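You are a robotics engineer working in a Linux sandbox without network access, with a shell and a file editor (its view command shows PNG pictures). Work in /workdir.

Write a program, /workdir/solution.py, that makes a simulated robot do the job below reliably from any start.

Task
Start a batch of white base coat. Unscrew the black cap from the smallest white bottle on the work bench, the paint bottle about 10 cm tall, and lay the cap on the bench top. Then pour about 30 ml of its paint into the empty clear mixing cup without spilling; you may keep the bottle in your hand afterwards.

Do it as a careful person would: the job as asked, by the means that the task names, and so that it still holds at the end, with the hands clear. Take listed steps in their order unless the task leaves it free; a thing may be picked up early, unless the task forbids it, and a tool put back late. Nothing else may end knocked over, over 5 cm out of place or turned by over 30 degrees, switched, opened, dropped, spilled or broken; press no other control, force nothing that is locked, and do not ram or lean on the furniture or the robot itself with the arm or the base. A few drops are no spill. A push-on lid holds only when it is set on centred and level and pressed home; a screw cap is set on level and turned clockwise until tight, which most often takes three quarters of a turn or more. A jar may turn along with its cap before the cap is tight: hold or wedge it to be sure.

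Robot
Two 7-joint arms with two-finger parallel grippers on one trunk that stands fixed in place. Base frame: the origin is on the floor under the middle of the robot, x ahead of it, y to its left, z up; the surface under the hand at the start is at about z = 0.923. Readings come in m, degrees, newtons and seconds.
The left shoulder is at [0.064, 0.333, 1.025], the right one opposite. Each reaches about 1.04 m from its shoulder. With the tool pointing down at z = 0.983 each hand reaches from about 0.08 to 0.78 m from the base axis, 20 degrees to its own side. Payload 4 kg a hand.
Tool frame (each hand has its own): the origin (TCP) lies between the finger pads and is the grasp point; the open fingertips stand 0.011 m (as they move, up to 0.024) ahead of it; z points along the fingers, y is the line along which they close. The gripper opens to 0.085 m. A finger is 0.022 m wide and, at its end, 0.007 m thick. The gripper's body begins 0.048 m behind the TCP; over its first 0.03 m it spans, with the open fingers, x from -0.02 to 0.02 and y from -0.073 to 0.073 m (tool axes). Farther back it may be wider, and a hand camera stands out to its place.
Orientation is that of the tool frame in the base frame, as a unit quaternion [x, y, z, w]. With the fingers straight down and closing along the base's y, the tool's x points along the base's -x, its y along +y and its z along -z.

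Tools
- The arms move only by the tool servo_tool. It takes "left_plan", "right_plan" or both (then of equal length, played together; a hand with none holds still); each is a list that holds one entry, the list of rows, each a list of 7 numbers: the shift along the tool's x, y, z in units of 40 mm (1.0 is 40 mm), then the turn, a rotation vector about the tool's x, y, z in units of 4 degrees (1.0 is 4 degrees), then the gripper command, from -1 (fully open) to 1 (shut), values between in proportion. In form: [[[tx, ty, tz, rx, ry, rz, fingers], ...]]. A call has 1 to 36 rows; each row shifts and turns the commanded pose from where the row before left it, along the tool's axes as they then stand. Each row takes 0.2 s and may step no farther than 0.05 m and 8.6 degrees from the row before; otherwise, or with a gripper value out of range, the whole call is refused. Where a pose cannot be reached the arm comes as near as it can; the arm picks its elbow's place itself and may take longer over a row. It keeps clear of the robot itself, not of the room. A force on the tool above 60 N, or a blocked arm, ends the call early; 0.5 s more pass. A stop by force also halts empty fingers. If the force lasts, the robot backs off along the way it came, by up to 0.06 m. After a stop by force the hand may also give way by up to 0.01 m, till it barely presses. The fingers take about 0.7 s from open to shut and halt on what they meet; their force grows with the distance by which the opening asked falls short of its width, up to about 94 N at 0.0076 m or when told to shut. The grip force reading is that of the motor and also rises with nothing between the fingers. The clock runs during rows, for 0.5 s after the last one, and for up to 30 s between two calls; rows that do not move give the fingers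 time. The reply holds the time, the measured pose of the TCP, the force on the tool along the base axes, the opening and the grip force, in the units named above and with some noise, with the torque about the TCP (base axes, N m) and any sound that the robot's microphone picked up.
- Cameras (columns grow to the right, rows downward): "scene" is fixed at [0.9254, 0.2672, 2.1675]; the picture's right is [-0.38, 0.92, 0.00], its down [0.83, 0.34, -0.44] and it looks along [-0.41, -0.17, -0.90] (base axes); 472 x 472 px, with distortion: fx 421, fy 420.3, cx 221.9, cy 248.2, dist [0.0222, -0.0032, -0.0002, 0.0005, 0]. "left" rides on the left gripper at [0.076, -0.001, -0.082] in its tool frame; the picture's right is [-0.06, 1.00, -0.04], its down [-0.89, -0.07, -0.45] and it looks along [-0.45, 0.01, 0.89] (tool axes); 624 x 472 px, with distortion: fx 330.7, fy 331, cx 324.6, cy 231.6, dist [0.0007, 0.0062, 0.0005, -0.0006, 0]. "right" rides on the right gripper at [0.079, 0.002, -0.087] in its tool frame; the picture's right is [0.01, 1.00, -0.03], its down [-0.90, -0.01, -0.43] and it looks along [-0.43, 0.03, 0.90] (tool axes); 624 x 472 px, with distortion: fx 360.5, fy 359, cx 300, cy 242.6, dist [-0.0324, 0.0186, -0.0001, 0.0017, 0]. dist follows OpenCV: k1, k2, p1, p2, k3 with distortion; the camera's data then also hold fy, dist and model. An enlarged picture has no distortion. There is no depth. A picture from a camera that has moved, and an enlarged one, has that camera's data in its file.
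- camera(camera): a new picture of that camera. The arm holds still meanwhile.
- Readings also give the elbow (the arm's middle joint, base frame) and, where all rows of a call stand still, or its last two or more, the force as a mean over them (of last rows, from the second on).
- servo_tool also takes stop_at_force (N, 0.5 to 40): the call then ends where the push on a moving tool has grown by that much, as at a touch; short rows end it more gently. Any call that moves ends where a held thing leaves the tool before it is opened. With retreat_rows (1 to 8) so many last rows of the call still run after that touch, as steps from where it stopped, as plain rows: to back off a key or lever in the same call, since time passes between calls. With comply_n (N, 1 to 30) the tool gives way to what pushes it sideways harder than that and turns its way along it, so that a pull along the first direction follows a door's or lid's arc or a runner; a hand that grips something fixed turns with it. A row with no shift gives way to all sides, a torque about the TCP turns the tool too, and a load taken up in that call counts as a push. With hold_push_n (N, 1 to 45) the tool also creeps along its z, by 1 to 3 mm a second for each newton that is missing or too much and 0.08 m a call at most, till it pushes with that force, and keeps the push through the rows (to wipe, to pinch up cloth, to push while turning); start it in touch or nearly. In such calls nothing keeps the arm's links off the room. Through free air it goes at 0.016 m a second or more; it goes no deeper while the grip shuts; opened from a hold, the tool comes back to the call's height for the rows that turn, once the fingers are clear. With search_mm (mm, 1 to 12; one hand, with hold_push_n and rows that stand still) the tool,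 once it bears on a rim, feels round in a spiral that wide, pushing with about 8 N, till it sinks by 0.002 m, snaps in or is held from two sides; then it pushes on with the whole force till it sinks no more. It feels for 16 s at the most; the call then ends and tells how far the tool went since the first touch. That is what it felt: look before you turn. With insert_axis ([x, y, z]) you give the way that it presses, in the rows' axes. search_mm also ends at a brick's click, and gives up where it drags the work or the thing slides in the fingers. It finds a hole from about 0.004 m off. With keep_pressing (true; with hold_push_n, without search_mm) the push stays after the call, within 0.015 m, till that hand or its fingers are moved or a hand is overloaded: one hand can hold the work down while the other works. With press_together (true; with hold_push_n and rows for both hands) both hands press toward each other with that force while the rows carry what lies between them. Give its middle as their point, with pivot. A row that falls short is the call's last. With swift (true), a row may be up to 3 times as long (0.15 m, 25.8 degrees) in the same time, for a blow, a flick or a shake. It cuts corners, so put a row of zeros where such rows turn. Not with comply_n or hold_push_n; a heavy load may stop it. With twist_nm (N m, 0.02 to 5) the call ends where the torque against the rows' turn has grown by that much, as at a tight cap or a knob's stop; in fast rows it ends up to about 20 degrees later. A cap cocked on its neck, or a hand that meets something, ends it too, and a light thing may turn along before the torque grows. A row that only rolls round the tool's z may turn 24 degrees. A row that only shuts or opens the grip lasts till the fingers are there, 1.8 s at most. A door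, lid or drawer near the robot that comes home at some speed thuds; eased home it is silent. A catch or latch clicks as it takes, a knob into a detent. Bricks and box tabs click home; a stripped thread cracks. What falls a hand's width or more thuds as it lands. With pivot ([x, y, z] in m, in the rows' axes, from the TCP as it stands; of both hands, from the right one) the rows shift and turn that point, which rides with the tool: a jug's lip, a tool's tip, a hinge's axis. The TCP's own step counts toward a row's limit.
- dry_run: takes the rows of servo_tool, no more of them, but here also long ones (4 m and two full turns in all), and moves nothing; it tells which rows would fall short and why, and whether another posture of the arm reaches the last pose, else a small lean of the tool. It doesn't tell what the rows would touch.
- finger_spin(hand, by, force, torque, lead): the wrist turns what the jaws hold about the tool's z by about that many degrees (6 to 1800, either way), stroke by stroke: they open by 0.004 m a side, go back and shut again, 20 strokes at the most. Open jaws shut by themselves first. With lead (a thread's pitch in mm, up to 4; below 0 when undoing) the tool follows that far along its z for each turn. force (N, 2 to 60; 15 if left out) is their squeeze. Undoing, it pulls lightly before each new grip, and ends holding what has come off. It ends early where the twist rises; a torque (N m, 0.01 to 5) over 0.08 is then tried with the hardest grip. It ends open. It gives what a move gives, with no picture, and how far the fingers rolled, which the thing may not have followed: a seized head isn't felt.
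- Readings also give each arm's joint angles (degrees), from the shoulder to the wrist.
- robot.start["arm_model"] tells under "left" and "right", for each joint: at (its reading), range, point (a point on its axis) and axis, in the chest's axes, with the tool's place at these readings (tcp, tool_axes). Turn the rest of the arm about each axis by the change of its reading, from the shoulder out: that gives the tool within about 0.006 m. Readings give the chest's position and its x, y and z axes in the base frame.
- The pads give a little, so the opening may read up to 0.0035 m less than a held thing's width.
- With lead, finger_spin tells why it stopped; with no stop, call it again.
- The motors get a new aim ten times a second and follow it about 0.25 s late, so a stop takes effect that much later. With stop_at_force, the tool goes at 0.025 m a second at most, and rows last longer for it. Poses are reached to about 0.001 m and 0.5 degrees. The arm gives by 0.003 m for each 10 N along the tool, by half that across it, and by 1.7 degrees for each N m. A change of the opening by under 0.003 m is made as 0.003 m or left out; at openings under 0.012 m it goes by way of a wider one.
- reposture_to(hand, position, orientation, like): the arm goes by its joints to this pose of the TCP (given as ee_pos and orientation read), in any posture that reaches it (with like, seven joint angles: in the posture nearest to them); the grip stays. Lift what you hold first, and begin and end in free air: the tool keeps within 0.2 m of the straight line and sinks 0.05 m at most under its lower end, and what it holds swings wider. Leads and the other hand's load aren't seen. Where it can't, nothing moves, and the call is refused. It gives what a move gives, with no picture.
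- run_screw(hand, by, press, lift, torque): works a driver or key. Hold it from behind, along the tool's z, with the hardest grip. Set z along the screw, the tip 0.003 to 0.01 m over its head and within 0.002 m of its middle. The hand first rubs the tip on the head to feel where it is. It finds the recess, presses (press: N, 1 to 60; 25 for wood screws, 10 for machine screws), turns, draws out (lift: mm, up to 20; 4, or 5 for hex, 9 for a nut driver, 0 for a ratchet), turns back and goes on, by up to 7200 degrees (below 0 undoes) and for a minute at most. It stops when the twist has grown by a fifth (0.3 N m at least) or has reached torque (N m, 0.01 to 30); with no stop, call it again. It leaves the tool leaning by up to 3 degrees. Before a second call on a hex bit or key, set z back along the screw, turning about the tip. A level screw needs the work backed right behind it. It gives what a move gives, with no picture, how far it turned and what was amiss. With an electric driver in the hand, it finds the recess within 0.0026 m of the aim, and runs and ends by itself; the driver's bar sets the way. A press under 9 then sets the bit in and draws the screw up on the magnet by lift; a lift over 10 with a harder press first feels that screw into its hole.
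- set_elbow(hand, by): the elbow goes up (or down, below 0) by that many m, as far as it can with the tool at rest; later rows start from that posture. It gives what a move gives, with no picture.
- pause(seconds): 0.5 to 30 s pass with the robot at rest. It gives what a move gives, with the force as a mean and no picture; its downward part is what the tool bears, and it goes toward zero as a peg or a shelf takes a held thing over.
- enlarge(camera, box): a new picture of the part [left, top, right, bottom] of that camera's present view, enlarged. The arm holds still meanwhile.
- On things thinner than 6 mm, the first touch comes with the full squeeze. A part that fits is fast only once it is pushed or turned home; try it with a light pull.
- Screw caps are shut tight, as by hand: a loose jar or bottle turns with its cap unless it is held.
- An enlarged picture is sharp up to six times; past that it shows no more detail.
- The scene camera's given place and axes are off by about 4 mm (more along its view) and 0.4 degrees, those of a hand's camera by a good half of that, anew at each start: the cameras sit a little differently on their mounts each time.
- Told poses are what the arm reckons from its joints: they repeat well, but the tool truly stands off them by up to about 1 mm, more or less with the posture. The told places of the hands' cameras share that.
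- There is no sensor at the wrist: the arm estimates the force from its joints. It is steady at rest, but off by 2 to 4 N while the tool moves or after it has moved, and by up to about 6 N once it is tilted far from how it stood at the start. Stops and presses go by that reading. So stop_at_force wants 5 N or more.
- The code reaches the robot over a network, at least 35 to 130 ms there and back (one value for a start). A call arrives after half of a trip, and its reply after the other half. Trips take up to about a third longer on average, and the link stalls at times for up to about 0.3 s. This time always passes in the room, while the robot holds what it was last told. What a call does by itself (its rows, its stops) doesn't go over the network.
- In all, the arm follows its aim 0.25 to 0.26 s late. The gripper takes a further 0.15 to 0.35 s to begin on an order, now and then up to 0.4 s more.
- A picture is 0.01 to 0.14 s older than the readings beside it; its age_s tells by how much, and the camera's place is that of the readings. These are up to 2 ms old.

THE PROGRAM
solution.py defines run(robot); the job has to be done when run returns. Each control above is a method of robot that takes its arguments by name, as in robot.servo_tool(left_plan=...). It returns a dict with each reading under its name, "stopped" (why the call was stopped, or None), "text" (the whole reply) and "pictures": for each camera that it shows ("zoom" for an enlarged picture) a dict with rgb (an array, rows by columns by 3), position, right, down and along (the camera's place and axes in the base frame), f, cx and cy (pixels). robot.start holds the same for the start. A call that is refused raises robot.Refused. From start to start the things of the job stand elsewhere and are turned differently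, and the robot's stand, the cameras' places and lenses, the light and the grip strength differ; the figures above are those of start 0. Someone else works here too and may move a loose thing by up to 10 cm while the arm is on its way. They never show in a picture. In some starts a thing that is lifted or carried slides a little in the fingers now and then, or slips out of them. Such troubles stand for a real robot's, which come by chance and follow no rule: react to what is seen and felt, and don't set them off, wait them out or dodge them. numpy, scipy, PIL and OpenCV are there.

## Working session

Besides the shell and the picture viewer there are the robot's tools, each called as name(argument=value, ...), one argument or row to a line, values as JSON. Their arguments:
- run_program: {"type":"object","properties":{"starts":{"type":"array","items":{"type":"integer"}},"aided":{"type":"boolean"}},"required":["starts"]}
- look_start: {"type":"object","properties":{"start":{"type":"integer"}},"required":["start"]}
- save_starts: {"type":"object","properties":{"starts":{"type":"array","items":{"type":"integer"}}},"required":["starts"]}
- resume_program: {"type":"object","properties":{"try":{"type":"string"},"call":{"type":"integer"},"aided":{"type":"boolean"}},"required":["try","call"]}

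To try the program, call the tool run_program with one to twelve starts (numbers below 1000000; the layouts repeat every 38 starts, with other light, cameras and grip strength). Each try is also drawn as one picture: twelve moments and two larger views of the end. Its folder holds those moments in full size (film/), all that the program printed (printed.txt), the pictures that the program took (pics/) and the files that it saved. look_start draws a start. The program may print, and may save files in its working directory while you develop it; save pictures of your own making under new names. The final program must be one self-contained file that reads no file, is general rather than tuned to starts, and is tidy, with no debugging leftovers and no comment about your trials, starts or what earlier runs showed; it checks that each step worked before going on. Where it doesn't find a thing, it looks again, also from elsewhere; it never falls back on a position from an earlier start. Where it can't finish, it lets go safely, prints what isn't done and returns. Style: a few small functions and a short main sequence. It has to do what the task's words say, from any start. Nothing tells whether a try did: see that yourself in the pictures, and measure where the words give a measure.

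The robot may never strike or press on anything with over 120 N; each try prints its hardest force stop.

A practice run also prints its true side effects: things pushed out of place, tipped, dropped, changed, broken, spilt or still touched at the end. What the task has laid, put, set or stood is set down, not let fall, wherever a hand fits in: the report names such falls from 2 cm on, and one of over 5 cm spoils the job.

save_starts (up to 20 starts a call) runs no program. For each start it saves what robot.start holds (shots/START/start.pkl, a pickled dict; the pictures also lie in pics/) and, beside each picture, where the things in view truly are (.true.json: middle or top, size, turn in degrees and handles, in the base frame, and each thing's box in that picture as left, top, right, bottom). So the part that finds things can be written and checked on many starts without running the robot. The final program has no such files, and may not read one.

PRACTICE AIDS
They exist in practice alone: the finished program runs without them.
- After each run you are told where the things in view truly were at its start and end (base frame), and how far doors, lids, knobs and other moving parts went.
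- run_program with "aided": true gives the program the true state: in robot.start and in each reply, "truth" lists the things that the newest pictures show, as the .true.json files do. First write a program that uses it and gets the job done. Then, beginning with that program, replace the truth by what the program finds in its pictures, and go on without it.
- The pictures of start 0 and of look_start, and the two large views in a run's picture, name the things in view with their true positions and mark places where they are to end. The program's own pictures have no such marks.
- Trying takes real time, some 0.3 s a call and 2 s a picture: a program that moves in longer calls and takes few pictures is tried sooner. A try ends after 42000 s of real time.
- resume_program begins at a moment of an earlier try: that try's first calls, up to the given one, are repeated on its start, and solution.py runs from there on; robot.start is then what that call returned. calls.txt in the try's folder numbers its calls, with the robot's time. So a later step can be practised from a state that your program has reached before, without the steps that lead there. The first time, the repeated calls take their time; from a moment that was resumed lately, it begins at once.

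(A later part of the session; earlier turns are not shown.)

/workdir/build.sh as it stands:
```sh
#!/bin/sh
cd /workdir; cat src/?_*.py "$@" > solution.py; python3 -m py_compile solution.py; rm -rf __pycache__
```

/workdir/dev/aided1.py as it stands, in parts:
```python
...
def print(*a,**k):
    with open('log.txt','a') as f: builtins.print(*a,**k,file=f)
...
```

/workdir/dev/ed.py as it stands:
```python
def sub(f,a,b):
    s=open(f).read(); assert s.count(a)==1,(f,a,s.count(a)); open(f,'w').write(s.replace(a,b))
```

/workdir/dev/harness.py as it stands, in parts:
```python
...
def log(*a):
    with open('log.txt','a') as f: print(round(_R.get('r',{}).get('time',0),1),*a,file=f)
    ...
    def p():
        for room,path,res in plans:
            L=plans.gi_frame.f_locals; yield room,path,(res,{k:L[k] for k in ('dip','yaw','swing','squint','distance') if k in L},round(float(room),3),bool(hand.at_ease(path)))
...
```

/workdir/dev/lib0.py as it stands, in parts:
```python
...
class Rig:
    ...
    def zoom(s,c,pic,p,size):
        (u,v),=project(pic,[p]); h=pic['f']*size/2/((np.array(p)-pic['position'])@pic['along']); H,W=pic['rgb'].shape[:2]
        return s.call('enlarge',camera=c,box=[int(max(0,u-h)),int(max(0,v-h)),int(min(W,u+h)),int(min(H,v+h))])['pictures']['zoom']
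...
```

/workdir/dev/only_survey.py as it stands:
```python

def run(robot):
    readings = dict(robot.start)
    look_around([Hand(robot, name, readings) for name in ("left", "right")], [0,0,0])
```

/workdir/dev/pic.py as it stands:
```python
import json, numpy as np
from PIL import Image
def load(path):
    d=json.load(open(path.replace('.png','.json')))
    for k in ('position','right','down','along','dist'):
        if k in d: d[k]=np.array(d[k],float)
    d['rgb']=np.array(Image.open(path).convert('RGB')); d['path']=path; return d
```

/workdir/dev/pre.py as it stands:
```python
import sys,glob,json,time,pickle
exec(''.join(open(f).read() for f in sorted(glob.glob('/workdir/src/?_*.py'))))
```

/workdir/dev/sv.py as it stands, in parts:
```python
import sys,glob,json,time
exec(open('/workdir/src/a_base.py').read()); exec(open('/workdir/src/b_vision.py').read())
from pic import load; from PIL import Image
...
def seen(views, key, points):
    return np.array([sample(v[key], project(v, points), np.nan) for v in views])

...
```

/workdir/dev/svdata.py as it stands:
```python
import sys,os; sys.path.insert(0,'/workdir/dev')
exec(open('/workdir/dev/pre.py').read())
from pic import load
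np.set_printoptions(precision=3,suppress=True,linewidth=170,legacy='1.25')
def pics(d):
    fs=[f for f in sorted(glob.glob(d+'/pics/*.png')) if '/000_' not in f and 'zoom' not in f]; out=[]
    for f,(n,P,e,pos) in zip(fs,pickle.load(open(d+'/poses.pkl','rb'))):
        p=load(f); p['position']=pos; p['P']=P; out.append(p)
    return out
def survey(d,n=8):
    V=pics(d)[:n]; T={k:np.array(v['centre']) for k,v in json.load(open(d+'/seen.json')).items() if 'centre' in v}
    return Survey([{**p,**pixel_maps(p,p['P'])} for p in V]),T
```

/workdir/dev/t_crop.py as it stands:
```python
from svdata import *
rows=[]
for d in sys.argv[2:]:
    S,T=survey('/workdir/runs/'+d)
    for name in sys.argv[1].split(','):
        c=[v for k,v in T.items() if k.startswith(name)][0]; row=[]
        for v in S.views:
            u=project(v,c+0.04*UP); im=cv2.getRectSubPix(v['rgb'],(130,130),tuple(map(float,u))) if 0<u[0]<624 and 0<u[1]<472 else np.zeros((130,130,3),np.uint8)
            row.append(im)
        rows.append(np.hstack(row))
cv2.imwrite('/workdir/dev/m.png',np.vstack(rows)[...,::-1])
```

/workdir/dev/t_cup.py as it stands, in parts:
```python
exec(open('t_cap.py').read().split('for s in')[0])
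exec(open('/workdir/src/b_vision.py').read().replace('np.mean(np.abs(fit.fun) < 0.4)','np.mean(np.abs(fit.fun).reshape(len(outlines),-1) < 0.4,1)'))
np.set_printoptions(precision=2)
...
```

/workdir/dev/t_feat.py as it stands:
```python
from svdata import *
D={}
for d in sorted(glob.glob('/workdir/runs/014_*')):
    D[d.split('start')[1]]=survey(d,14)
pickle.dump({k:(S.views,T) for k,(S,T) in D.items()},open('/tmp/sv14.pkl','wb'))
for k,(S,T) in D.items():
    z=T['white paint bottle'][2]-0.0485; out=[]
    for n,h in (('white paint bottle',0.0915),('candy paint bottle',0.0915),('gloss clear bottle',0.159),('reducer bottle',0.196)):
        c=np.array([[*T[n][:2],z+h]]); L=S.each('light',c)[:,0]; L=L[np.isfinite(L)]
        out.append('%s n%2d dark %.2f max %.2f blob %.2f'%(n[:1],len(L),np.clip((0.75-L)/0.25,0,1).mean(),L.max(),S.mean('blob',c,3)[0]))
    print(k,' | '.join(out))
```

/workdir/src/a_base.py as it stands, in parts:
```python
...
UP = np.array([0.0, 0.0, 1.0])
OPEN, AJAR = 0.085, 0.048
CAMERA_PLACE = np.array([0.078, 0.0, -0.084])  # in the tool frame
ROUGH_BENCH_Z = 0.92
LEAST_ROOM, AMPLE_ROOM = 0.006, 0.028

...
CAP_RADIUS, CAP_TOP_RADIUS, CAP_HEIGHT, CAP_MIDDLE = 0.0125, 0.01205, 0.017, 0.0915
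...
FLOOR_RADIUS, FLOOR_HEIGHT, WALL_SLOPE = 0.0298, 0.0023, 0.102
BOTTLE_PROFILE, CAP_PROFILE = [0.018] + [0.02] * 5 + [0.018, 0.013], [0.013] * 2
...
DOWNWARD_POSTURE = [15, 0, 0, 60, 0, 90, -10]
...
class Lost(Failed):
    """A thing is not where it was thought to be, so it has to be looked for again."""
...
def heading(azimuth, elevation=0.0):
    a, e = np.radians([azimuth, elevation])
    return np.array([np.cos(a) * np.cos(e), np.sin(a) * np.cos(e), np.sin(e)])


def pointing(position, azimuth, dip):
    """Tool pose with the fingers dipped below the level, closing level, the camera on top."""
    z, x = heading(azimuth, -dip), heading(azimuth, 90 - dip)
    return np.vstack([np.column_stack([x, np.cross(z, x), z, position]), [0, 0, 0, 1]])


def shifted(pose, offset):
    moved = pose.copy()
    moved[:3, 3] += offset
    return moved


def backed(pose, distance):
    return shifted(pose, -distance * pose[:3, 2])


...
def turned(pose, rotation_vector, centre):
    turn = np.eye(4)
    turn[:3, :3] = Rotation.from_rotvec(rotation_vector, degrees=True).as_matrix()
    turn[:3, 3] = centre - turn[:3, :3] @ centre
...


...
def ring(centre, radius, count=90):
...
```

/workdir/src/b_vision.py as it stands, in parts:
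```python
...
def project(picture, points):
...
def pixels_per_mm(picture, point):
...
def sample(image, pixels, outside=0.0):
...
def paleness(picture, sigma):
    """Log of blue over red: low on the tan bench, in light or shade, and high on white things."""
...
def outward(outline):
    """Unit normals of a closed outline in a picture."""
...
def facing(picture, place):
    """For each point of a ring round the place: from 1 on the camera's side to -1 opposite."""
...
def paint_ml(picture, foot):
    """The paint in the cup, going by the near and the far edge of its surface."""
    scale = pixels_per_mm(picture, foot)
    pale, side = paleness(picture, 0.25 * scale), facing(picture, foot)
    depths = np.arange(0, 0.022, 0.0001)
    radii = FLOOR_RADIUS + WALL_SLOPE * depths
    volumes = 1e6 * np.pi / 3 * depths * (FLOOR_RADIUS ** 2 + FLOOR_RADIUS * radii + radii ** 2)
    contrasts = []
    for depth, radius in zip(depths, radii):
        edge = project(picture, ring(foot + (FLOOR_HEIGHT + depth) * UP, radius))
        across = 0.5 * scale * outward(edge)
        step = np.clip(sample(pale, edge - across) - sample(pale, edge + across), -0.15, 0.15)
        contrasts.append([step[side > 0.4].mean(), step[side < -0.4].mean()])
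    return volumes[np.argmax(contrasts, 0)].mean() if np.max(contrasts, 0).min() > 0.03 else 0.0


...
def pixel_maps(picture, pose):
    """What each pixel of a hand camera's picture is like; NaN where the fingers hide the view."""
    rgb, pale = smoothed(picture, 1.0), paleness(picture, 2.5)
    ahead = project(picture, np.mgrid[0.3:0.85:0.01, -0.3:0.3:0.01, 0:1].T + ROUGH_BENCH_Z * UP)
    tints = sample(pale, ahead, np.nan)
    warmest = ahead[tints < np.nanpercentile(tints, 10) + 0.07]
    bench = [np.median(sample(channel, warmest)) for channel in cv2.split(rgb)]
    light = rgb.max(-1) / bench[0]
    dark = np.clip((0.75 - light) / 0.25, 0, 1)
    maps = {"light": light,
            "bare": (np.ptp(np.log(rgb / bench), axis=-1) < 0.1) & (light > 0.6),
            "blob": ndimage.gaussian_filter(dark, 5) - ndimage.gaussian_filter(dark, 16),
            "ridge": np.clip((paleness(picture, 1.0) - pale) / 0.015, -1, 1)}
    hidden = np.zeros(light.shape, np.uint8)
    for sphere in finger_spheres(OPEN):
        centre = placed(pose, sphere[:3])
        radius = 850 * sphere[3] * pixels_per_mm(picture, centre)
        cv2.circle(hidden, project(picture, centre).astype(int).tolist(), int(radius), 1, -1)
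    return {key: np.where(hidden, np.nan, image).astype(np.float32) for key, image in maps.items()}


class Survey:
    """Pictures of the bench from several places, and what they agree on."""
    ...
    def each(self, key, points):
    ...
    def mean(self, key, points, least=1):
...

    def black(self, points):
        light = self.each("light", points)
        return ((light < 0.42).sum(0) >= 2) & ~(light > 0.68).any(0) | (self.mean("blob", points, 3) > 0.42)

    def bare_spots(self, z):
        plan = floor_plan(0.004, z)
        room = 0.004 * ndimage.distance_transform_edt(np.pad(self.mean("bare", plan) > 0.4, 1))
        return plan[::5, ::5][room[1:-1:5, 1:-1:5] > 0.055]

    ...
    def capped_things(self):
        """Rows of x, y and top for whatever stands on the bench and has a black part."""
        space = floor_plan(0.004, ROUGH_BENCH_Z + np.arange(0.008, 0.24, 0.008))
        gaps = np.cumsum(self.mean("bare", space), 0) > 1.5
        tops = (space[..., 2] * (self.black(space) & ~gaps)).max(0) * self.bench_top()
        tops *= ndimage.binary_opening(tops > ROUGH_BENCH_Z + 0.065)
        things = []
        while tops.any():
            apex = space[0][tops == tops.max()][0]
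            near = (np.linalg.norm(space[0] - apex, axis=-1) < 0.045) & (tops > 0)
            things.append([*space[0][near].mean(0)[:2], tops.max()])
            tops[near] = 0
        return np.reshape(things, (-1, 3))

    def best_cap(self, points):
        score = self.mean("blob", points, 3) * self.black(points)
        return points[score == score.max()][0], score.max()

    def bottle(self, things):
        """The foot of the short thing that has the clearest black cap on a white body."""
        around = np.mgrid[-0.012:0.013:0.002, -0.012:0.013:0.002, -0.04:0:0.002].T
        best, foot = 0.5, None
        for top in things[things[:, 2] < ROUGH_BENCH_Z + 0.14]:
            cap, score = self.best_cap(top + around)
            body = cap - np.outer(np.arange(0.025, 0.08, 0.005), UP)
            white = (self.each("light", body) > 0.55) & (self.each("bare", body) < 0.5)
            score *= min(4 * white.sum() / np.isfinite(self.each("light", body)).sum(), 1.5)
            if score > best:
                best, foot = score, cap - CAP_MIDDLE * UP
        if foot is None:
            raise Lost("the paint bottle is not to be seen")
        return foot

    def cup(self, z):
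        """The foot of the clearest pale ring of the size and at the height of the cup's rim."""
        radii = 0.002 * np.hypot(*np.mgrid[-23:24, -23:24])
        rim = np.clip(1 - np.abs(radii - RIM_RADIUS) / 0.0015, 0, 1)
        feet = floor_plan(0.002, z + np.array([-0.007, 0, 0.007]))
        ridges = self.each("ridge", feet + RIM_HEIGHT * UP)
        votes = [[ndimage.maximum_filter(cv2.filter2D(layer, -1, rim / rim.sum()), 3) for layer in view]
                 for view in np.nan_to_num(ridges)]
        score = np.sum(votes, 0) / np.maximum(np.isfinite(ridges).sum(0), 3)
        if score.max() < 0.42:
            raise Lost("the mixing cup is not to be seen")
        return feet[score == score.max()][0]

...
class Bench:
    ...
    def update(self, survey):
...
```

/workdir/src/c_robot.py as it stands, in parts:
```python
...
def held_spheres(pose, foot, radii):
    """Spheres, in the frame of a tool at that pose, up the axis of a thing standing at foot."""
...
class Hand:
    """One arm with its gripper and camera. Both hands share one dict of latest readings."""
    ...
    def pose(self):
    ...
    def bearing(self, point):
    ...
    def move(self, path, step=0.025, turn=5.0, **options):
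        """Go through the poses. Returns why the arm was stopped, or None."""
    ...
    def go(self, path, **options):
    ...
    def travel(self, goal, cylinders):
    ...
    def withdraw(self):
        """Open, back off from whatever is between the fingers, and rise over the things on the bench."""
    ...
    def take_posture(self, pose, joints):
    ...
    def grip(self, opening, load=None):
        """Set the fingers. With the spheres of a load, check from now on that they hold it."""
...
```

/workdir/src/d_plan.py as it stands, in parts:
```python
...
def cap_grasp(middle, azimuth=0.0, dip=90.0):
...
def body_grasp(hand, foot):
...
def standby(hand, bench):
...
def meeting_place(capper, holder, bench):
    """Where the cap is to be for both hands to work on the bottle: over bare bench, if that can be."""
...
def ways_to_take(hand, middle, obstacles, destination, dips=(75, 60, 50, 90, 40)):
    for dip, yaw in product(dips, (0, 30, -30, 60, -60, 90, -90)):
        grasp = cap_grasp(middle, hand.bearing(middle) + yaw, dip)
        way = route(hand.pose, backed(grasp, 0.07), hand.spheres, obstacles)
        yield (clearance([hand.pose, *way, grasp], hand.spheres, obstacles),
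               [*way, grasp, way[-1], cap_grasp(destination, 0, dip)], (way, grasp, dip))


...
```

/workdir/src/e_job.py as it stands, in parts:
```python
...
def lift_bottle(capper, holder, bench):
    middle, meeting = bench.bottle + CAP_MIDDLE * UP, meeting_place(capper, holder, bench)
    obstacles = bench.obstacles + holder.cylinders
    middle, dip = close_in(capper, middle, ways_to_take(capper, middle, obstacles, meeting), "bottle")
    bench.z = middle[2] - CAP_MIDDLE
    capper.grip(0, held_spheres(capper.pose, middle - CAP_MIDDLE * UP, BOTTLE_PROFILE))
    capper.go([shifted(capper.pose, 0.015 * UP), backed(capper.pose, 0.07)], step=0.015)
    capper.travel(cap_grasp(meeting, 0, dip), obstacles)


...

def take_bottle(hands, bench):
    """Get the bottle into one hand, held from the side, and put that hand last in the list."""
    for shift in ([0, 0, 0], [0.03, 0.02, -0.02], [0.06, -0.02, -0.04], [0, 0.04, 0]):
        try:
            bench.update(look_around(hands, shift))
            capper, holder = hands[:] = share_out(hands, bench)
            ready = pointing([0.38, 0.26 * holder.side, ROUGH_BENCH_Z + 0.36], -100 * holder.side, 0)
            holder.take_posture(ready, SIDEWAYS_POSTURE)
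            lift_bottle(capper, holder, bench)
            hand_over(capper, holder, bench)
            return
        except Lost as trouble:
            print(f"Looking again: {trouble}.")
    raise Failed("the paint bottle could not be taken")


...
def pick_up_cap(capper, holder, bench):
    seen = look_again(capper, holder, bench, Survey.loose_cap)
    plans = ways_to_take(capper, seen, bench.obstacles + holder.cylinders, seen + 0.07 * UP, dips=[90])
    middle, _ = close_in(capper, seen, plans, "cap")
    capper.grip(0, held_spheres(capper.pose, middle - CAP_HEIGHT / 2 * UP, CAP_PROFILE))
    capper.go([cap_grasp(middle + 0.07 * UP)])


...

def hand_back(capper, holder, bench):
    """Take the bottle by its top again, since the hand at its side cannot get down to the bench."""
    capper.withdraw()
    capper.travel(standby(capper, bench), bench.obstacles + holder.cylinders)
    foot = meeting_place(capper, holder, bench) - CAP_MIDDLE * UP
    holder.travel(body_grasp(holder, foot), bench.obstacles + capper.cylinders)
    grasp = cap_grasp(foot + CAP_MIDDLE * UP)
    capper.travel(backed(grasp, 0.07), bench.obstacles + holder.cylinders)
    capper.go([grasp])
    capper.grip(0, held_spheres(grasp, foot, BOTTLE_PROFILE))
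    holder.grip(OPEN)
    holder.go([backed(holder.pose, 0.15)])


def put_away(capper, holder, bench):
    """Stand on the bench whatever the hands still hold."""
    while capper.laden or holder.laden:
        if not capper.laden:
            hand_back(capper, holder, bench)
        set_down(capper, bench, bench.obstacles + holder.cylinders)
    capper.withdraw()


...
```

```bash
cd /workdir/dev && sed -i 's/        c=np.array(\[\[\*T/        if n not in T: continue\n&/' t_feat.py && python3 t_feat.py
```

```text
13 w n12 dark 0.95 max 0.64 blob 0.60 | g n 7 dark 1.00 max 0.34 blob 0.65
48 w n 6 dark 0.83 max 0.85 blob 0.58 | c n 7 dark 1.00 max 0.45 blob 0.54 | g n 9 dark 0.96 max 0.59 blob 0.58 | r n 6 dark 0.83 max 0.80 blob 0.45
49 w n 7 dark 0.80 max 0.68 blob 0.46 | c n 8 dark 1.00 max 0.49 blob 0.52 | g n 9 dark 0.98 max 0.54 blob 0.58 | r n 5 dark 0.87 max 0.64 blob 0.48
50 w n10 dark 0.90 max 0.71 blob 0.57 | g n 6 dark 1.00 max 0.39 blob 0.64 | r n 2 dark 1.00 max 0.41 blob 0.37
53 w n 8 dark 0.84 max 0.68 blob 0.55 | c n 7 dark 1.00 max 0.38 blob 0.53 | g n 9 dark 0.92 max 0.68 blob 0.51 | r n 6 dark 0.87 max 0.70 blob 0.49
54 w n 4 dark 0.77 max 0.73 blob 0.51 | c n 5 dark 0.54 max 0.81 blob 0.32 | g n 7 dark 0.87 max 0.68 blob 0.50 | r n 7 dark 0.92 max 0.61 blob 0.47
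55 w n 6 dark 0.98 max 0.53 blob 0.63 | c n 8 dark 1.00 max 0.40 blob 0.54 | g n 9 dark 0.95 max 0.61 blob 0.52 | r n 6 dark 0.85 max 0.73 blob 0.43
56 w n 8 dark 0.95 max 0.56 blob 0.60 | c n 6 dark 0.83 max 0.84 blob 0.45 | g n10 dark 0.96 max 0.61 blob 0.47 | r n 5 dark 0.94 max 0.56 blob 0.45
57 w n 9 dark 1.00 max 0.44 blob 0.66 | c n 6 dark 0.83 max 0.76 blob 0.43 | g n11 dark 0.98 max 0.56 blob 0.48 | r n 5 dark 0.96 max 0.55 blob 0.45
77 w n 6 dark 0.87 max 0.70 blob 0.57 | c n 6 dark 0.98 max 0.53 blob 0.52 | g n 9 dark 0.97 max 0.58 blob 0.54 | r n 6 dark 1.00 max 0.46 blob 0.54
78 w n10 dark 0.96 max 0.60 blob 0.60 | c n 5 dark 1.00 max 0.28 blob 0.52 | g n 8 dark 0.89 max 0.67 blob 0.47 | r n 4 dark 1.00 max 0.33 blob 0.51
80 w n10 dark 1.00 max 0.36 blob 0.65 | c n 8 dark 1.00 max 0.35 blob 0.54 | g n 9 dark 0.98 max 0.54 blob 0.58 | r n 6 dark 0.93 max 0.61 blob 0.51
```

```bash
cd /workdir/dev && cat > t_feat2.py <<'E'
from svdata import *
from multiprocessing import Pool
D=pickle.load(open('/tmp/sv14.pkl','rb'))
Survey.black=lambda self,p: self.mean('blob',p,3)>0.3
def one(k):
    V,T=D[k]; S=Survey(V); t=time.time(); th=S.capped_things(); out=[]
    z=T['white paint bottle'][2]-0.0485
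    for x,y,top in th:
        n=min((n for n in T if n.endswith('bottle')),key=lambda n:np.hypot(*(T[n][:2]-[x,y]))); e=np.hypot(*(T[n][:2]-[x,y]))
        s='%s e%.0f h%.0f'%(n[0],e*1000,(top-z)*1000) if e<0.015 else 'PHANTOM(%.2f %.2f h%.0f near %s %.0f)'%(x,y,(top-z)*1000,n[0],e*1000)
        if top<ROUGH_BENCH_Z+0.14:
            around = np.mgrid[-0.012:0.013:0.002, -0.012:0.013:0.002, -0.04:0:0.002].T
            cap,score=S.best_cap(np.array([x,y,top])+around)
            body=np.vstack([ring(cap-h*UP,0.015,12) for h in (0.02,0.03,0.045,0.06,0.08)])
            L=S.each('light',body); B=S.each('bare',body); ok=np.isfinite(L)
            s+=' [dz%.0f sc%.2f white%.2f]'%((cap[2]-CAP_MIDDLE-z)*1000,score,((L>0.55)&(B<0.5)).sum()/ok.sum())
        out.append(s)
    cup=S.cup(z); return k+' '+' '.join(out)+' cup e%.0f t%.0f'%(1000*np.hypot(*(cup-T['mixing cup'])[:2]),time.time()-t)
with Pool(4) as p: print('\n'.join(p.map(one,D)))
E
python3 t_feat2.py
```

```text
13 PHANTOM(0.89 0.39 h226 near g 206) PHANTOM(0.92 0.41 h194 near g 230) g e2 h186 PHANTOM(0.94 0.44 h154 near g 259) PHANTOM(0.93 0.19 h146 near g 26) [dz52 sc0.58 white0.84] w e0 h106 [dz-2 sc0.60 white0.80] cup e1 t8
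48 r e3 h217 g e1 h185 w e3 h121 [dz-5 sc0.62 white0.81] c e1 h121 [dz5 sc0.56 white0.25] cup e2 t7
49 r e0 h226 g e1 h186 w e2 h114 [dz-12 sc0.48 white0.69] c e2 h114 [dz-10 sc0.54 white0.24] cup e1 t7
50 r e11 h235 PHANTOM(0.91 0.31 h195 near r 26) g e2 h187 PHANTOM(0.90 0.10 h147 near g 33) PHANTOM(0.96 0.35 h139 near r 88) [dz17 sc0.47 white0.71] w e3 h107 [dz-3 sc0.59 white0.88] cup e2 t7
53 r e3 h225 g e2 h185 c e2 h121 [dz-11 sc0.56 white0.29] w e1 h113 [dz-1 sc0.55 white0.75] cup e5 t7
54 r e10 h208 g e0 h184 w e0 h112 [dz0 sc0.51 white0.76] c e2 h104 [dz-28 sc0.48 white0.23] cup e2 t6
55 r e3 h215 g e1 h183 c e4 h119 [dz-13 sc0.55 white0.37] w e2 h111 [dz-1 sc0.63 white0.85] cup e1 t7
56 r e2 h222 g e2 h182 w e2 h118 [dz-2 sc0.61 white0.62] c e5 h118 [dz6 sc0.48 white0.18] cup e4 t7
57 r e1 h217 g e2 h185 w e3 h121 [dz1 sc0.67 white0.75] c e3 h121 [dz9 sc0.47 white0.23] cup e0 t7
77 r e1 h222 g e1 h182 c e2 h118 [dz0 sc0.53 white0.11] w e3 h118 [dz0 sc0.57 white0.67] cup e3 t7
78 r e4 h216 g e2 h184 w e2 h112 [dz-2 sc0.60 white0.81] c e2 h112 [dz2 sc0.52 white0.26] cup e0 t6
80 r e3 h219 g e2 h187 w e1 h115 [dz1 sc0.66 white0.87] c e2 h115 [dz1 sc0.55 white0.27] cup e1 t6
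```

```bash
cd /workdir && python3 - <<'E'
exec(open('dev/ed.py').read())
f='src/b_vision.py'
s=open(f).read()
a=s.index('    def black(self, points):'); b=s.index('    def bare_spots')
s=s[:a]+'''    def black(self, points):
        return self.mean("blob", points, 3) > 0.3

'''+s[b:]
a=s.index('    def best_cap(self, points):'); b=s.index('    def cup(self, z):')
s=s[:a]+'''    def best_cap(self, points):
        score = self.mean("blob", points, 4)
        return points[score == score.max()][0], score.max()

    def bottle(self, things):
        """The foot of the short thing that has the clearest black cap on a white body."""
        around = np.mgrid[-0.012:0.013:0.002, -0.012:0.013:0.002, -0.016:0.017:0.002].T
        best, foot = 0.0, None
        for x, y, _ in things[things[:, 2] < ROUGH_BENCH_Z + 0.14]:
            cap, score = self.best_cap(around + [x, y, ROUGH_BENCH_Z + CAP_MIDDLE])
            body = np.array([ring(cap - drop * UP, 0.015) for drop in (0.02, 0.03, 0.045, 0.06, 0.08)])
            white = self.mean("white", body).mean()
            if score > 0.35 and white > 0.48 and score * white > best:
                best, foot = score * white, cap - CAP_MIDDLE * UP
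        if foot is None:
            raise Lost("the paint bottle is not to be seen")
        return foot

'''+s[b:]
open(f,'w').write(s)
sub(f,'''    maps = {"light": light,
            "bare": (np.ptp(np.log(rgb / bench), axis=-1) < 0.1) & (light > 0.6),
''','''    bare = (np.ptp(np.log(rgb / bench), axis=-1) < 0.1) & (light > 0.6)
    maps = {"bare": bare, "white": ~bare & (light > 0.55),
''')
E
cd dev; cat > t_feat2.py <<'E'
from svdata import *
from multiprocessing import Pool
def one(a):
    d,n=a; S,T=survey(d,n); th=S.capped_things(); out=[]
    z=T['white paint bottle'][2]-0.0485
    for x,y,top in th:
        n=min((n for n in T if n.endswith('bottle')),key=lambda n:np.hypot(*(T[n][:2]-[x,y]))); e=np.hypot(*(T[n][:2]-[x,y]))
        s='%s e%.0f h%.0f'%(n[0],e*1000,(top-z)*1000) if e<0.02 else 'PH(%.2f %.2f h%.0f)'%(x,y,(top-z)*1000)
        if top<ROUGH_BENCH_Z+0.14:
            around = np.mgrid[-0.012:0.013:0.002, -0.012:0.013:0.002, -0.016:0.017:0.002].T
            cap,score=S.best_cap(around+[x,y,ROUGH_BENCH_Z+CAP_MIDDLE])
            body=np.array([ring(cap-h*UP,0.015) for h in (0.02,0.03,0.045,0.06,0.08)])
            s+=' [sc%.2f wh%.2f]'%(score,S.mean('white',body).mean())
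        out.append(s)
    try: b=((S.bottle(th)-T['white paint bottle']+0.0485*UP)*1000).round().astype(int)
    except Lost: b='LOST'
    cup=S.cup(z); return d.split('/')[-1]+' '+' '.join(out)+' => %s cup e%.0f'%(b,1000*np.hypot(*(cup-T['mixing cup'])[:2]))
if __name__=='__main__':
  with Pool(4) as p: print('\n'.join(p.map(one,[(d,int(a.split(':')[1])) for a in sys.argv[1:] for d in sorted(glob.glob('/workdir/runs/%s_*'%a.split(':')[0]))])))
E
python3 t_feat2.py 014:14 013:8
cat > t_ml.py <<'E'
from svdata import *
import re
def zooms(d):
    V=pics(d); last=V[-1]; raw=load(last['path']); off=last['position']-raw['position']; k=os.path.basename(last['path'])
    Z=[load(f) for f in sorted(glob.glob(d+'/pics/*zoom.png')) if os.path.basename(f)>k]
    for z in Z: z['position']=z['position']+off
    l=[l for l in open(d+'/log.txt') if 'fit_cup' in l][-1]
    return Z,np.array(eval(re.search(r'\[.*\]',l).group(0)))
def contrasts(picture,foot):
    scale = pixels_per_mm(picture, foot)
    pale, side = paleness(picture, 0.25 * scale), facing(picture, foot)
    depths = np.arange(0, 0.022, 0.0001)
    radii = FLOOR_RADIUS + WALL_SLOPE * depths
    volumes = 1e6 * np.pi / 3 * depths * (FLOOR_RADIUS ** 2 + FLOOR_RADIUS * radii + radii ** 2)
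    C = []
    for depth, radius in zip(depths, radii):
        edge = project(picture, ring(foot + (FLOOR_HEIGHT + depth) * UP, radius))
        across = 0.5 * scale * outward(edge)
        step = np.clip(sample(pale, edge - across) - sample(pale, edge + across), -0.15, 0.15)
        C.append([step[side > 0.4].mean(), step[side < -0.4].mean()])
    return volumes,np.array(C)
if __name__=='__main__':
  for d in sys.argv[1:]:
    Z,foot=zooms('/workdir/runs/'+d); out=[]
    for z in Z[1:]:
        v,C=contrasts(z,foot); out.append('%.0f/%.0f(%.0f,%.0f)'%(*v[C.argmax(0)],*100*C.max(0)))
    print(d,' '.join(out))
E
python3 t_ml.py 013_start42 013_start45 013_start46 013_start43
```

```text
014_start13 PH(0.89 0.39 h226) PH(0.92 0.41 h194) g e2 h186 PH(0.94 0.44 h154) PH(0.93 0.19 h146) [sc0.39 wh0.69] w e0 h106 [sc0.60 wh0.80] => [ 0  0 -2] cup e1
014_start48 r e3 h217 g e1 h185 w e3 h121 [sc0.62 wh0.82] c e1 h121 [sc0.56 wh0.24] => [ 0  3 -5] cup e2
014_start49 r e0 h226 g e1 h186 w e2 h114 [sc0.48 wh0.74] c e2 h114 [sc0.54 wh0.26] => [-1  1 -6] cup e1
014_start50 r e11 h235 PH(0.91 0.31 h195) g e2 h187 PH(0.90 0.10 h147) PH(0.96 0.35 h139) [sc0.35 wh0.67] w e3 h107 [sc0.59 wh0.88] => [ 2 -2 -3] cup e2
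014_start53 r e3 h225 g e2 h185 c e2 h121 [sc0.56 wh0.26] w e1 h113 [sc0.55 wh0.76] => [ 0  1 -1] cup e5
014_start54 r e10 h208 g e0 h184 w e0 h112 [sc0.51 wh0.76] c e2 h104 [sc0.43 wh0.21] => [0 0 0] cup e2
014_start55 r e3 h215 g e1 h183 c e4 h119 [sc0.55 wh0.39] w e2 h111 [sc0.63 wh0.84] => [ 0 -2 -1] cup e1
014_start56 r e2 h222 g e2 h182 w e2 h118 [sc0.61 wh0.62] c e5 h118 [sc0.48 wh0.18] => [ 2  1 -2] cup e4
014_start57 r e1 h217 g e2 h185 w e3 h121 [sc0.67 wh0.75] c e3 h121 [sc0.47 wh0.22] => [ 1 -1  1] cup e0
014_start77 r e1 h222 g e1 h182 c e2 h118 [sc0.53 wh0.11] w e3 h118 [sc0.57 wh0.66] => [0 1 0] cup e3
014_start78 r e4 h216 g e2 h184 w e2 h112 [sc0.60 wh0.80] c e2 h112 [sc0.52 wh0.25] => [1 1 0] cup e0
014_start80 r e3 h219 g e2 h187 w e1 h115 [sc0.66 wh0.87] c e2 h115 [sc0.55 wh0.27] => [ 0 -1  1] cup e1
013_start38 g e0 h198 w e1 h118 [sc0.58 wh0.81] c e4 h118 [sc0.50 wh0.26] => [-1  0  2] cup e2
013_start39 r e4 h230 g e1 h182 PH(0.73 -0.31 h150) c e1 h134 [sc0.44 wh0.23] w e3 h110 [sc0.53 wh0.83] => [-1  2 -2] cup e1
013_start40 r e7 h232 g e2 h208 PH(0.70 0.40 h152) c e3 h136 [sc0.41 wh0.26] w e3 h112 [sc0.60 wh0.85] PH(0.77 0.43 h80) [sc0.41 wh0.25] => [2 2 2] cup e2
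013_start41 r e7 h235 g e1 h187 c e2 h131 [sc0.42 wh0.28] w e1 h107 [sc0.47 wh0.78] => [ 1 -3 -3] cup e0
013_start42 g e1 h187 c e3 h131 [sc0.43 wh0.22] w e1 h115 [sc0.68 wh0.83] => [-1  1  1] cup e3
013_start43 r e3 h240 g e2 h192 c e6 h160 w e1 h112 [sc0.58 wh0.83] => [-1  1 -8] cup e1
013_start44 r e5 h234 g e2 h194 c e3 h122 [sc0.57 wh0.26] w e1 h114 [sc0.53 wh0.81] => [ 0  0 -2] cup e1
013_start45 g e1 h192 c e3 h144 [sc0.53 wh0.33] w e4 h112 [sc0.64 wh0.85] => [ 2 -1  0] cup e1
013_start46 r e8 h223 g e11 h191 w e1 h135 c e8 h119 [sc0.44 wh0.17] => LOST cup e3
013_start48 r e5 h209 g e1 h193 c e2 h129 [sc0.55 wh0.22] w e2 h121 [sc0.66 wh0.78] => [1 2 5] cup e2
013_start49 r e1 h234 g e2 h194 c e3 h122 [sc0.45 wh0.28] w e1 h106 [sc0.46 wh0.67] => [ 0  1 -6] cup e1
013_start50 r e5 h227 g e2 h187 PH(0.93 0.32 h179) PH(0.95 0.34 h147) w e3 h107 [sc0.57 wh0.84] => [ 1 -3 -3] cup e3
013_start42 26/0(4,11) 26/0(5,11) 26/0(4,12) 26/0(4,11) 26/0(5,11) 26/0(7,8) 26/2(5,7) 8/12(9,11) 9/13(8,12) 16/20(10,10) 22/24(11,12) 25/29(11,12) 26/29(14,12) 26/30(13,13) 26/30(13,13) 26/31(13,12) 28/32(12,13)
013_start45 27/0(4,10) 27/0(3,9) 27/0(3,9) 27/0(4,8) 28/0(4,9) 26/0(4,8) 26/0(5,8) 27/5(5,10) 8/11(12,10) 8/9(10,5) 9/15(10,10) 17/19(10,9) 22/24(10,10) 25/27(11,11) 26/27(12,11) 26/31(12,11) 29/31(12,11)
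013_start46 27/0(2,8) 27/0(2,9) 27/0(3,8) 27/0(2,8) 27/0(3,9) 27/0(4,8) 26/0(3,6) 3/6(5,10) 8/13(9,11) 16/17(5,10) 18/21(9,9) 16/20(7,9) 21/24(9,9) 24/28(10,11) 26/28(11,9) 27/32(9,7) 29/32(11,7)
013_start43 25/0(1,8) 26/0(1,8) 25/0(1,8) 25/0(1,8) 25/0(1,8) 25/0(2,8) 25/0(3,8) 24/0(3,7) 4/6(6,10) 9/12(8,9) 15/16(9,6) 19/21(9,8) 21/25(9,10) 23/25(10,10) 24/28(9,10) 26/28(10,10) 26/30(8,11) 28/30(10,11)
```

```bash
cd /workdir && python3 - <<'E'
exec(open('dev/ed.py').read())
f='src/b_vision.py'
sub(f,'ROUGH_BENCH_Z + 0.14]','ROUGH_BENCH_Z + 0.155]')
sub(f,'''    return volumes[np.argmax(contrasts, 0)].mean() if np.max(contrasts, 0).min() > 0.03 else 0.0
''','''    near, far = np.maximum(contrasts, 0).T
    both = np.sqrt(np.outer(near, far)) * (np.abs(volumes - volumes[:, None]) < 9)
    return (volumes + volumes[:, None]).flat[both.argmax()] / 2 if both.max() > 0.04 else 0.0
''')
f='src/e_job.py'
sub(f,'capper.go([shifted(capper.pose, 0.015 * UP), backed(capper.pose, 0.07)], step=0.015)','capper.go([shifted(capper.pose, LIFT * UP)], step=0.01)')
sub('src/d_plan.py','[*way, grasp, way[-1], cap_grasp(destination, 0, dip)]','[*way, grasp, shifted(grasp, LIFT * UP), cap_grasp(destination, 0, dip)]')
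sub('src/a_base.py','ROUGH_BENCH_Z = 0.92\n','ROUGH_BENCH_Z, LIFT = 0.92, 0.07\n')
sub(f,'seen + 0.07 * UP','seen + LIFT * UP'); sub(f,'cap_grasp(middle + 0.07 * UP)','cap_grasp(middle + LIFT * UP)')
s=open(f).read()
a=s.index('def hand_back'); b=s.index('def put_away')
s=s[:a]+'''def hand_back(capper, holder, bench):
    """Take the bottle by its top again, since the hand at its side cannot get down to the bench."""
    meet(capper, holder, bench)
    capper.go([cap_grasp(holder.foot + CAP_MIDDLE * UP)])
    capper.grip(0, held_spheres(capper.pose, holder.foot, BOTTLE_PROFILE))
    holder.grip(OPEN)
    holder.go([backed(holder.pose, 0.15)])


'''+s[b:]
s=s.replace('''def take_bottle(''','''def meet(capper, holder, bench):
    """Bring the held bottle to the meeting place, and the free hand over it."""
    capper.withdraw()
    capper.travel(standby(capper, bench), bench.obstacles + holder.cylinders)
    middle = meeting_place(capper, holder, bench)
    holder.travel(body_grasp(holder, middle - CAP_MIDDLE * UP), bench.obstacles + capper.cylinders)
    capper.travel(backed(cap_grasp(middle), 0.04), bench.obstacles + holder.cylinders)


def take_bottle(''')
open(f,'w').write(s)
E
cd dev; cat > t_ml2.py <<'E'
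from t_ml import *
from multiprocessing import Pool
def one(d):
    try: Z,foot=zooms(d)
    except IndexError: return ''
    out=[]
    for z in Z[1:]:
        v,C=contrasts(z,foot); n,f=np.maximum(C,0).T; both=np.sqrt(np.outer(n,f))*(np.abs(v-v[:,None])<9)
        out.append('%.0f(%.0f)'%(paint_ml(z,foot),100*both.max()))
    return d[-7:]+' '+' '.join(out)
with Pool(4) as p: print('\n'.join(filter(None,p.map(one,sorted(glob.glob('/workdir/runs/013*'))))))
E
python3 t_ml2.py; cat > t_gap.py <<'E'
from svdata import *
for d in sorted(glob.glob('/workdir/runs/014_*')):
    S,T=survey(d,14); z=T['white paint bottle'][2]-0.0485; out=[]
    for n,h in (('white paint bottle',0.0915),('candy paint bottle',0.0915),('gloss clear bottle',0.159),('reducer bottle',0.196)):
        if n in T: out.append(S.mean('bare',np.array([[*T[n][:2],ROUGH_BENCH_Z+q] for q in np.arange(0.008,h,0.008)])).sum())
    print(np.round(out,2),end=' ')
E
python3 t_gap.py
```

```text
start38 0(1) 0(1) 0(1) 0(1) 0(1) 0(1) 0(2) 5(9) 10(11) 14(9) 18(9) 23(11) 27(10) 28(10) 29(10) 29(10)
start39 0(2) 0(1) 0(1) 0(1) 0(1) 0(1) 0(2) 0(3) 7(12) 11(12) 15(11) 21(12) 25(12) 28(12) 29(12)
start40 0(1) 0(1) 0(1) 0(1) 0(1) 0(2) 0(2) 4(6) 9(7) 14(7) 18(7) 23(8) 26(8) 28(7) 28(8) 30(8)
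start41 0(1) 0(1) 0(1) 0(1) 0(1) 0(1) 0(1) 0(2) 0(3) 10(8) 12(8) 18(7) 22(9) 25(9) 26(9) 28(9) 29(9)
start42 0(3) 0(2) 0(2) 0(2) 0(2) 0(3) 2(4) 10(10) 11(10) 18(10) 23(11) 27(12) 27(13) 28(13) 28(13) 29(12) 30(12)
start43 0(2) 0(1) 0(1) 0(1) 0(1) 0(2) 0(2) 0(3) 5(8) 11(9) 16(7) 20(9) 23(9) 24(10) 26(10) 27(10) 28(9) 29(10)
start44 0(1) 0(2) 0(1) 0(2) 0(5) 0(3) 8(9) 12(9) 18(10) 22(11) 25(11) 26(11) 28(12) 29(11)
start45 0(3) 0(3) 0(3) 0(3) 0(3) 0(4) 0(4) 4(6) 9(11) 9(7) 12(10) 18(10) 23(10) 26(11) 27(12) 29(11) 30(11)
start46 0(2) 0(2) 0(2) 0(2) 0(2) 0(2) 0(3) 4(7) 10(10) 16(7) 19(9) 18(8) 23(9) 26(10) 27(10) 29(8) 30(9)
start50 0(1) 0(1) 0(1) 0(1) 0(2) 0(3) 0(2) 7(9) 13(9) 16(9) 21(10) 24(10) 25(10) 27(11) 28(10) 29(10) 30(10)
[0.27 0.08] [0.   0.   0.06 0.25] [0.   0.01 0.23 0.42] [0.   0.02 0.  ] [0.   0.   0.03 0.  ] [0.31 0.   0.08 2.  ] [0.   0.22 0.12 0.  ] [0.03 0.25 0.25 0.25] [0.18 0.   0.   0.  ] [0.52 0.   0.09 0.  ] [0.   0.05 0.23 0.29] [0.01 0.   0.   0.  ] 
```

```bash
cd /workdir && python3 - <<'E'
exec(open('dev/ed.py').read())
sub('src/b_vision.py','np.cumsum(self.mean("bare", space), 0) > 1.5','np.cumsum(self.mean("bare", space) > 0.4, 0) > 1')
E
cd dev; sed -i 's/0.008)\])).sum())/0.008)])).max())/' t_gap.py; python3 t_gap.py; echo; sed -i 's/Z+0.14:/Z+0.155:/' t_feat2.py; python3 t_feat2.py 014:14
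```

```text
[0.14 0.08] [0.   0.   0.05 0.17] [0.   0.01 0.09 0.17] [0.   0.02 0.  ] [0.   0.   0.03 0.  ] [0.17 0.   0.08 0.4 ] [0.   0.15 0.08 0.  ] [0.03 0.12 0.09 0.12] [0.11 0.   0.   0.  ] [0.18 0.   0.08 0.  ] [0.   0.05 0.12 0.17] [0.01 0.   0.   0.  ] 
014_start13 PH(0.88 0.39 h234) PH(0.91 0.41 h210) g e12 h194 PH(0.92 0.19 h162) [sc0.39 wh0.68] PH(0.94 0.43 h162) [sc0.20 wh0.60] w e0 h106 [sc0.60 wh0.80] => [ 0  0 -2] cup e1
014_start48 r e3 h217 g e1 h185 w e3 h121 [sc0.62 wh0.82] c e2 h121 [sc0.56 wh0.24] => [ 0  3 -5] cup e2
014_start49 r e0 h226 g e1 h186 w e2 h114 [sc0.48 wh0.74] c e3 h114 [sc0.54 wh0.24] => [-1  1 -6] cup e1
014_start50 PH(0.87 0.29 h235) r e15 h211 g e6 h203 PH(0.89 0.09 h163) PH(0.95 0.34 h163) PH(0.97 0.35 h131) [sc0.35 wh0.66] w e3 h107 [sc0.59 wh0.88] => [ 2 -2 -3] cup e2
014_start53 r e3 h225 g e2 h185 c e3 h121 [sc0.56 wh0.27] w e1 h113 [sc0.55 wh0.76] => [ 0  1 -1] cup e5
014_start54 r e8 h216 g e0 h184 c e1 h112 [sc0.43 wh0.22] w e0 h112 [sc0.51 wh0.76] => [0 0 0] cup e2
014_start55 r e3 h215 g e1 h183 c e2 h119 [sc0.55 wh0.38] w e2 h111 [sc0.63 wh0.84] => [ 0 -2 -1] cup e1
014_start56 r e2 h222 g e2 h182 w e2 h118 [sc0.61 wh0.62] c e5 h118 [sc0.48 wh0.18] => [ 2  1 -2] cup e4
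014_start57 r e1 h217 g e2 h185 w e3 h121 [sc0.67 wh0.75] c e3 h121 [sc0.47 wh0.22] => [ 1 -1  1] cup e0
014_start77 r e1 h222 g e1 h182 c e1 h118 [sc0.53 wh0.11] w e3 h118 [sc0.57 wh0.66] => [0 1 0] cup e3
014_start78 r e7 h216 g e2 h184 w e2 h112 [sc0.60 wh0.80] c e2 h112 [sc0.52 wh0.25] => [1 1 0] cup e0
014_start80 r e3 h219 g e2 h187 w e1 h115 [sc0.66 wh0.87] c e3 h115 [sc0.54 wh0.27] => [ 0 -1  1] cup e1
```

```bash
cd /workdir && sed -i 's/self.mean("bare", space) > 0.4,/self.mean("bare", space) > 0.45,/' src/b_vision.py && cat > dev/topple.py <<'E'

def _topple(robot):
    readings = dict(robot.start)
    hands = [Hand(robot, name, readings) for name in ("left", "right")]
    b=np.array([t for t in robot.start['truth'] if t['name']=='white paint bottle'][0]['centre'])+0.043*UP
    h=hands[int(b[1]<0)]
    for hand in sorted(hands, key=lambda hand: hand.side * hand.pose[1, 3]):
        hand.take_posture(pointing([0.36,0.25*hand.side,1.3],0,65), DOWNWARD_POSTURE)
    g=cap_grasp(b,h.bearing(b),70); h.go([shifted(g,0.25*UP),backed(g,0.05),g]); h.grip(0)
    a=(b[0]*77777+b[1]*33333)%360
    h.move([shifted(g,0.03*UP),turned(shifted(g,0.02*UP),28*heading(a),b)]); h.grip(OPEN); h.move([shifted(g,0.25*UP)])
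    robot.start.update(readings)
_run=run
def run(robot):
    _topple(robot); _run(robot)
E
./build.sh dev/harness.py dev/only_survey.py dev/topple.py
```

```text
(no output)
```

run_program(
  starts=[81,82,89,83],
  aided=true,
)

```text
start 81: the program ran to its end; ended at 69 s after 41 calls; force stops 0; side effects: white paint tipped; picture: runs/015_start81/film.png
truly, at the start (base frame, m): white paint bottle middle [0.406, -0.134, 0.961], turned -167.0 degrees; work bench top top [0.546, 0.148, 0.913], turned -90.0 degrees; mixing cup middle [0.689, 0.113, 0.954], turned 3.0 degrees; bottle cap middle [0.523, 0.16, 1.072], turned -118.0 degrees; bottle cap middle [0.406, -0.134, 1.005], turned -167.0 degrees; gloss clear bottle middle [0.523, 0.16, 0.996], turned -118.0 degrees; bottle cap middle [0.522, 0.373, 1.109], turned -101.0 degrees; paper slip middle [0.503, -0.112, 0.916], its own corners [[0.476, -0.101, 0.915], [0.509, -0.141, 0.915], [0.53, -0.123, 0.915], [0.497, -0.083, 0.915]], 100% lying open; cup lid middle [0.503, -0.112, 0.916], turned -90.0 degrees; nitrile glove middle [0.536, -0.269, 0.923]; reducer bottle middle [0.522, 0.373, 1.014], turned -101.0 degrees; bottle cap middle [0.584, 0.421, 1.005], turned -156.0 degrees
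truly, at the end (base frame, m): white paint bottle middle [0.444, -0.117, 0.934], turned 126.0 degrees; work bench top top [0.546, 0.148, 0.913], turned -90.0 degrees; mixing cup middle [0.689, 0.113, 0.954], turned 3.0 degrees; bottle cap middle [0.522, 0.373, 1.109], turned -101.0 degrees; bottle cap middle [0.584, 0.421, 1.005], turned -156.0 degrees; reducer bottle middle [0.522, 0.373, 1.014], turned -101.0 degrees; candy paint bottle middle [0.584, 0.421, 0.961], turned -156.0 degrees; bottle cap middle [0.523, 0.16, 1.072], turned -118.0 degrees; stir stick middle [0.599, -0.554, 0.97], turned -93.0 degrees; sketch pad middle [0.519, -0.552, 0.961], turned -83.0 degrees; tracing pad middle [0.511, -0.541, 0.95], turned -81.0 degrees; wrapped panel pack middle [0.509, -0.54, 0.93], turned -84.0 degrees; sanding pad middle [0.497, 0.514, 0.915], turned -26.0 degrees; nitrile glove middle [0.536, -0.269, 0.923]; gloss clear bottle middle [0.523, 0.16, 0.996], turned -118.0 degrees

start 82: the program ran to its end; ended at 68 s after 41 calls; force stops 0; side effects: white paint tipped; picture: runs/015_start82/film.png
truly, at the start (base frame, m): white paint bottle middle [0.412, -0.071, 0.967], turned 129.0 degrees; work bench top top [0.566, 0.147, 0.919], turned -91.0 degrees; mixing cup middle [0.359, 0.098, 0.96], turned -101.0 degrees; bottle cap middle [0.412, -0.071, 1.011], turned 129.0 degrees; bottle cap middle [0.535, 0.163, 1.078], turned -90.0 degrees; gloss clear bottle middle [0.535, 0.163, 1.002], turned -90.0 degrees; bottle cap middle [0.529, 0.371, 1.115], turned -29.0 degrees; paper slip middle [0.517, -0.112, 0.922], its own corners [[0.49, -0.1, 0.921], [0.522, -0.141, 0.921], [0.544, -0.123, 0.921], [0.511, -0.083, 0.921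]], 100% lying open; cup lid middle [0.517, -0.112, 0.922], turned -91.0 degrees; nitrile glove middle [0.546, -0.269, 0.93]; reducer bottle middle [0.529, 0.371, 1.02], turned -29.0 degrees
truly, at the end (base frame, m): white paint bottle middle [0.439, -0.042, 0.936], turned 145.0 degrees; work bench top top [0.566, 0.147, 0.919], turned -91.0 degrees; mixing cup middle [0.359, 0.098, 0.96], turned -101.0 degrees; bottle cap middle [0.529, 0.371, 1.115], turned -29.0 degrees; reducer bottle middle [0.529, 0.371, 1.02], turned -29.0 degrees; bottle cap middle [0.62, 0.432, 1.011], turned -68.0 degrees; bottle cap middle [0.535, 0.163, 1.078], turned -90.0 degrees; candy paint bottle middle [0.62, 0.432, 0.967], turned -68.0 degrees; sketch pad middle [0.521, -0.557, 0.967], turned -86.0 degrees; stir stick middle [0.604, -0.564, 0.975], turned -96.0 degrees; tracing pad middle [0.514, -0.551, 0.956], turned -85.0 degrees; wrapped panel pack middle [0.513, -0.54, 0.936], turned -85.0 degrees; sanding pad middle [0.562, 0.535, 0.921], turned -11.0 degrees; nitrile glove middle [0.546, -0.269, 0.93]; gloss clear bottle middle [0.535, 0.163, 1.002], turned -90.0 degrees

start 89: the program ran to its end; ended at 72 s after 42 calls; force stops 0; side effects: none; picture: runs/015_start89/film.png
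truly, at the start (base frame, m): white paint bottle middle [0.75, -0.106, 0.959], turned 180.0 degrees; work bench top top [0.927, 0.164, 0.911], turned -87.0 degrees; mixing cup middle [0.719, 0.087, 0.952], turned 146.0 degrees
truly, at the end (base frame, m): white paint bottle middle [0.742, -0.102, 0.959], turned 177.0 degrees; work bench top top [0.927, 0.164, 0.911], turned -87.0 degrees; mixing cup middle [0.719, 0.087, 0.952], turned 146.0 degrees; bottle cap middle [0.899, 0.396, 1.107], turned -141.0 degrees; plastic bag middle [0.707, -0.614, 0.945]

start 83: the program ran to its end; ended at 72 s after 42 calls; force stops 0; side effects: none; picture: runs/015_start83/film.png
truly, at the start (base frame, m): white paint bottle middle [0.728, -0.154, 0.961], turned -44.0 degrees; work bench top top [0.581, 0.148, 0.912], turned -91.0 degrees; mixing cup middle [0.717, 0.099, 0.953], turned 75.0 degrees; bottle cap middle [0.535, 0.177, 1.071], turned -109.0 degrees; gloss clear bottle middle [0.535, 0.177, 0.995], turned -109.0 degrees; bottle cap middle [0.554, 0.386, 1.108], turned -134.0 degrees; paper slip middle [0.533, -0.111, 0.915], its own corners [[0.506, -0.099, 0.914], [0.539, -0.14, 0.914], [0.561, -0.122, 0.914], [0.528, -0.082, 0.914]], 100% lying open; cup lid middle [0.533, -0.111, 0.915], turned -91.0 degrees; nitrile glove middle [0.564, -0.268, 0.923]; reducer bottle middle [0.554, 0.386, 1.014], turned -134.0 degrees
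truly, at the end (base frame, m): white paint bottle middle [0.726, -0.135, 0.961], turned -47.0 degrees; work bench top top [0.581, 0.148, 0.912], turned -91.0 degrees; mixing cup middle [0.717, 0.099, 0.953], turned 75.0 degrees; bottle cap middle [0.554, 0.386, 1.108], turned -134.0 degrees; reducer bottle middle [0.554, 0.386, 1.014], turned -134.0 degrees; bottle cap middle [0.623, 0.42, 1.004], turned -128.0 degrees; bottle cap middle [0.535, 0.177, 1.071], turned -109.0 degrees; sketch pad middle [0.541, -0.55, 0.961], turned -84.0 degrees; candy paint bottle middle [0.623, 0.42, 0.961], turned -128.0 degrees; stir stick middle [0.619, -0.555, 0.969], turned -94.0 degrees; tracing pad middle [0.535, -0.539, 0.951], turned -82.0 degrees; wrapped panel pack middle [0.533, -0.539, 0.93], turned -85.0 degrees; sanding pad middle [0.594, 0.547, 0.914], turned 1.0 degrees; gloss clear bottle middle [0.535, 0.177, 0.995], turned -109.0 degrees; nitrile glove middle [0.564, -0.268, 0.923]
```

```bash
cd /workdir/dev && sed -i "s#survey('/workdir/runs/'+d)#survey('/workdir/runs/'+d,14)#; s/c+0.04\*UP/c/; s/(130,130/(90,90/g" t_crop.py && python3 t_crop.py white 015_start81 015_start82; grep truth ../runs/015_start82/log.txt | cut -c1-70 | grep white | sed -n '1p;$p'; python3 -c "
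import json
for s in (81,82):
    j=json.load(open('/workdir/runs/015_start%d/seen.json'%s)); print(j['white paint bottle'],j['bottle cap'])"
```

```text
38.9   truth [('white pa', [0.439, -0.042, 0.936], 91), ('mixing c', [
67.8   truth [('white pa', [0.439, -0.042, 0.936], 91), ('mixing c', [
{'name': 'white paint bottle', 'centre': [0.444, -0.117, 0.934], 'size': [0.036, 0.036, 0.097], 'yaw': 126.0, 'tilt': 85, 'foot_top_z': [0.907, 0.961]} {'name': 'bottle cap', 'centre': [0.523, 0.16, 1.072], 'size': [0.029, 0.029, 0.021], 'yaw': -118.0, 'tilt': 0, 'foot_top_z': [1.061, 1.082]}
{'name': 'white paint bottle', 'centre': [0.439, -0.042, 0.936], 'size': [0.036, 0.036, 0.097], 'yaw': 145.0, 'tilt': 91, 'foot_top_z': [0.917, 0.954]} {'name': 'bottle cap', 'centre': [0.535, 0.163, 1.078], 'size': [0.029, 0.029, 0.021], 'yaw': -90.0, 'tilt': 0, 'foot_top_z': [1.067, 1.088]}
```

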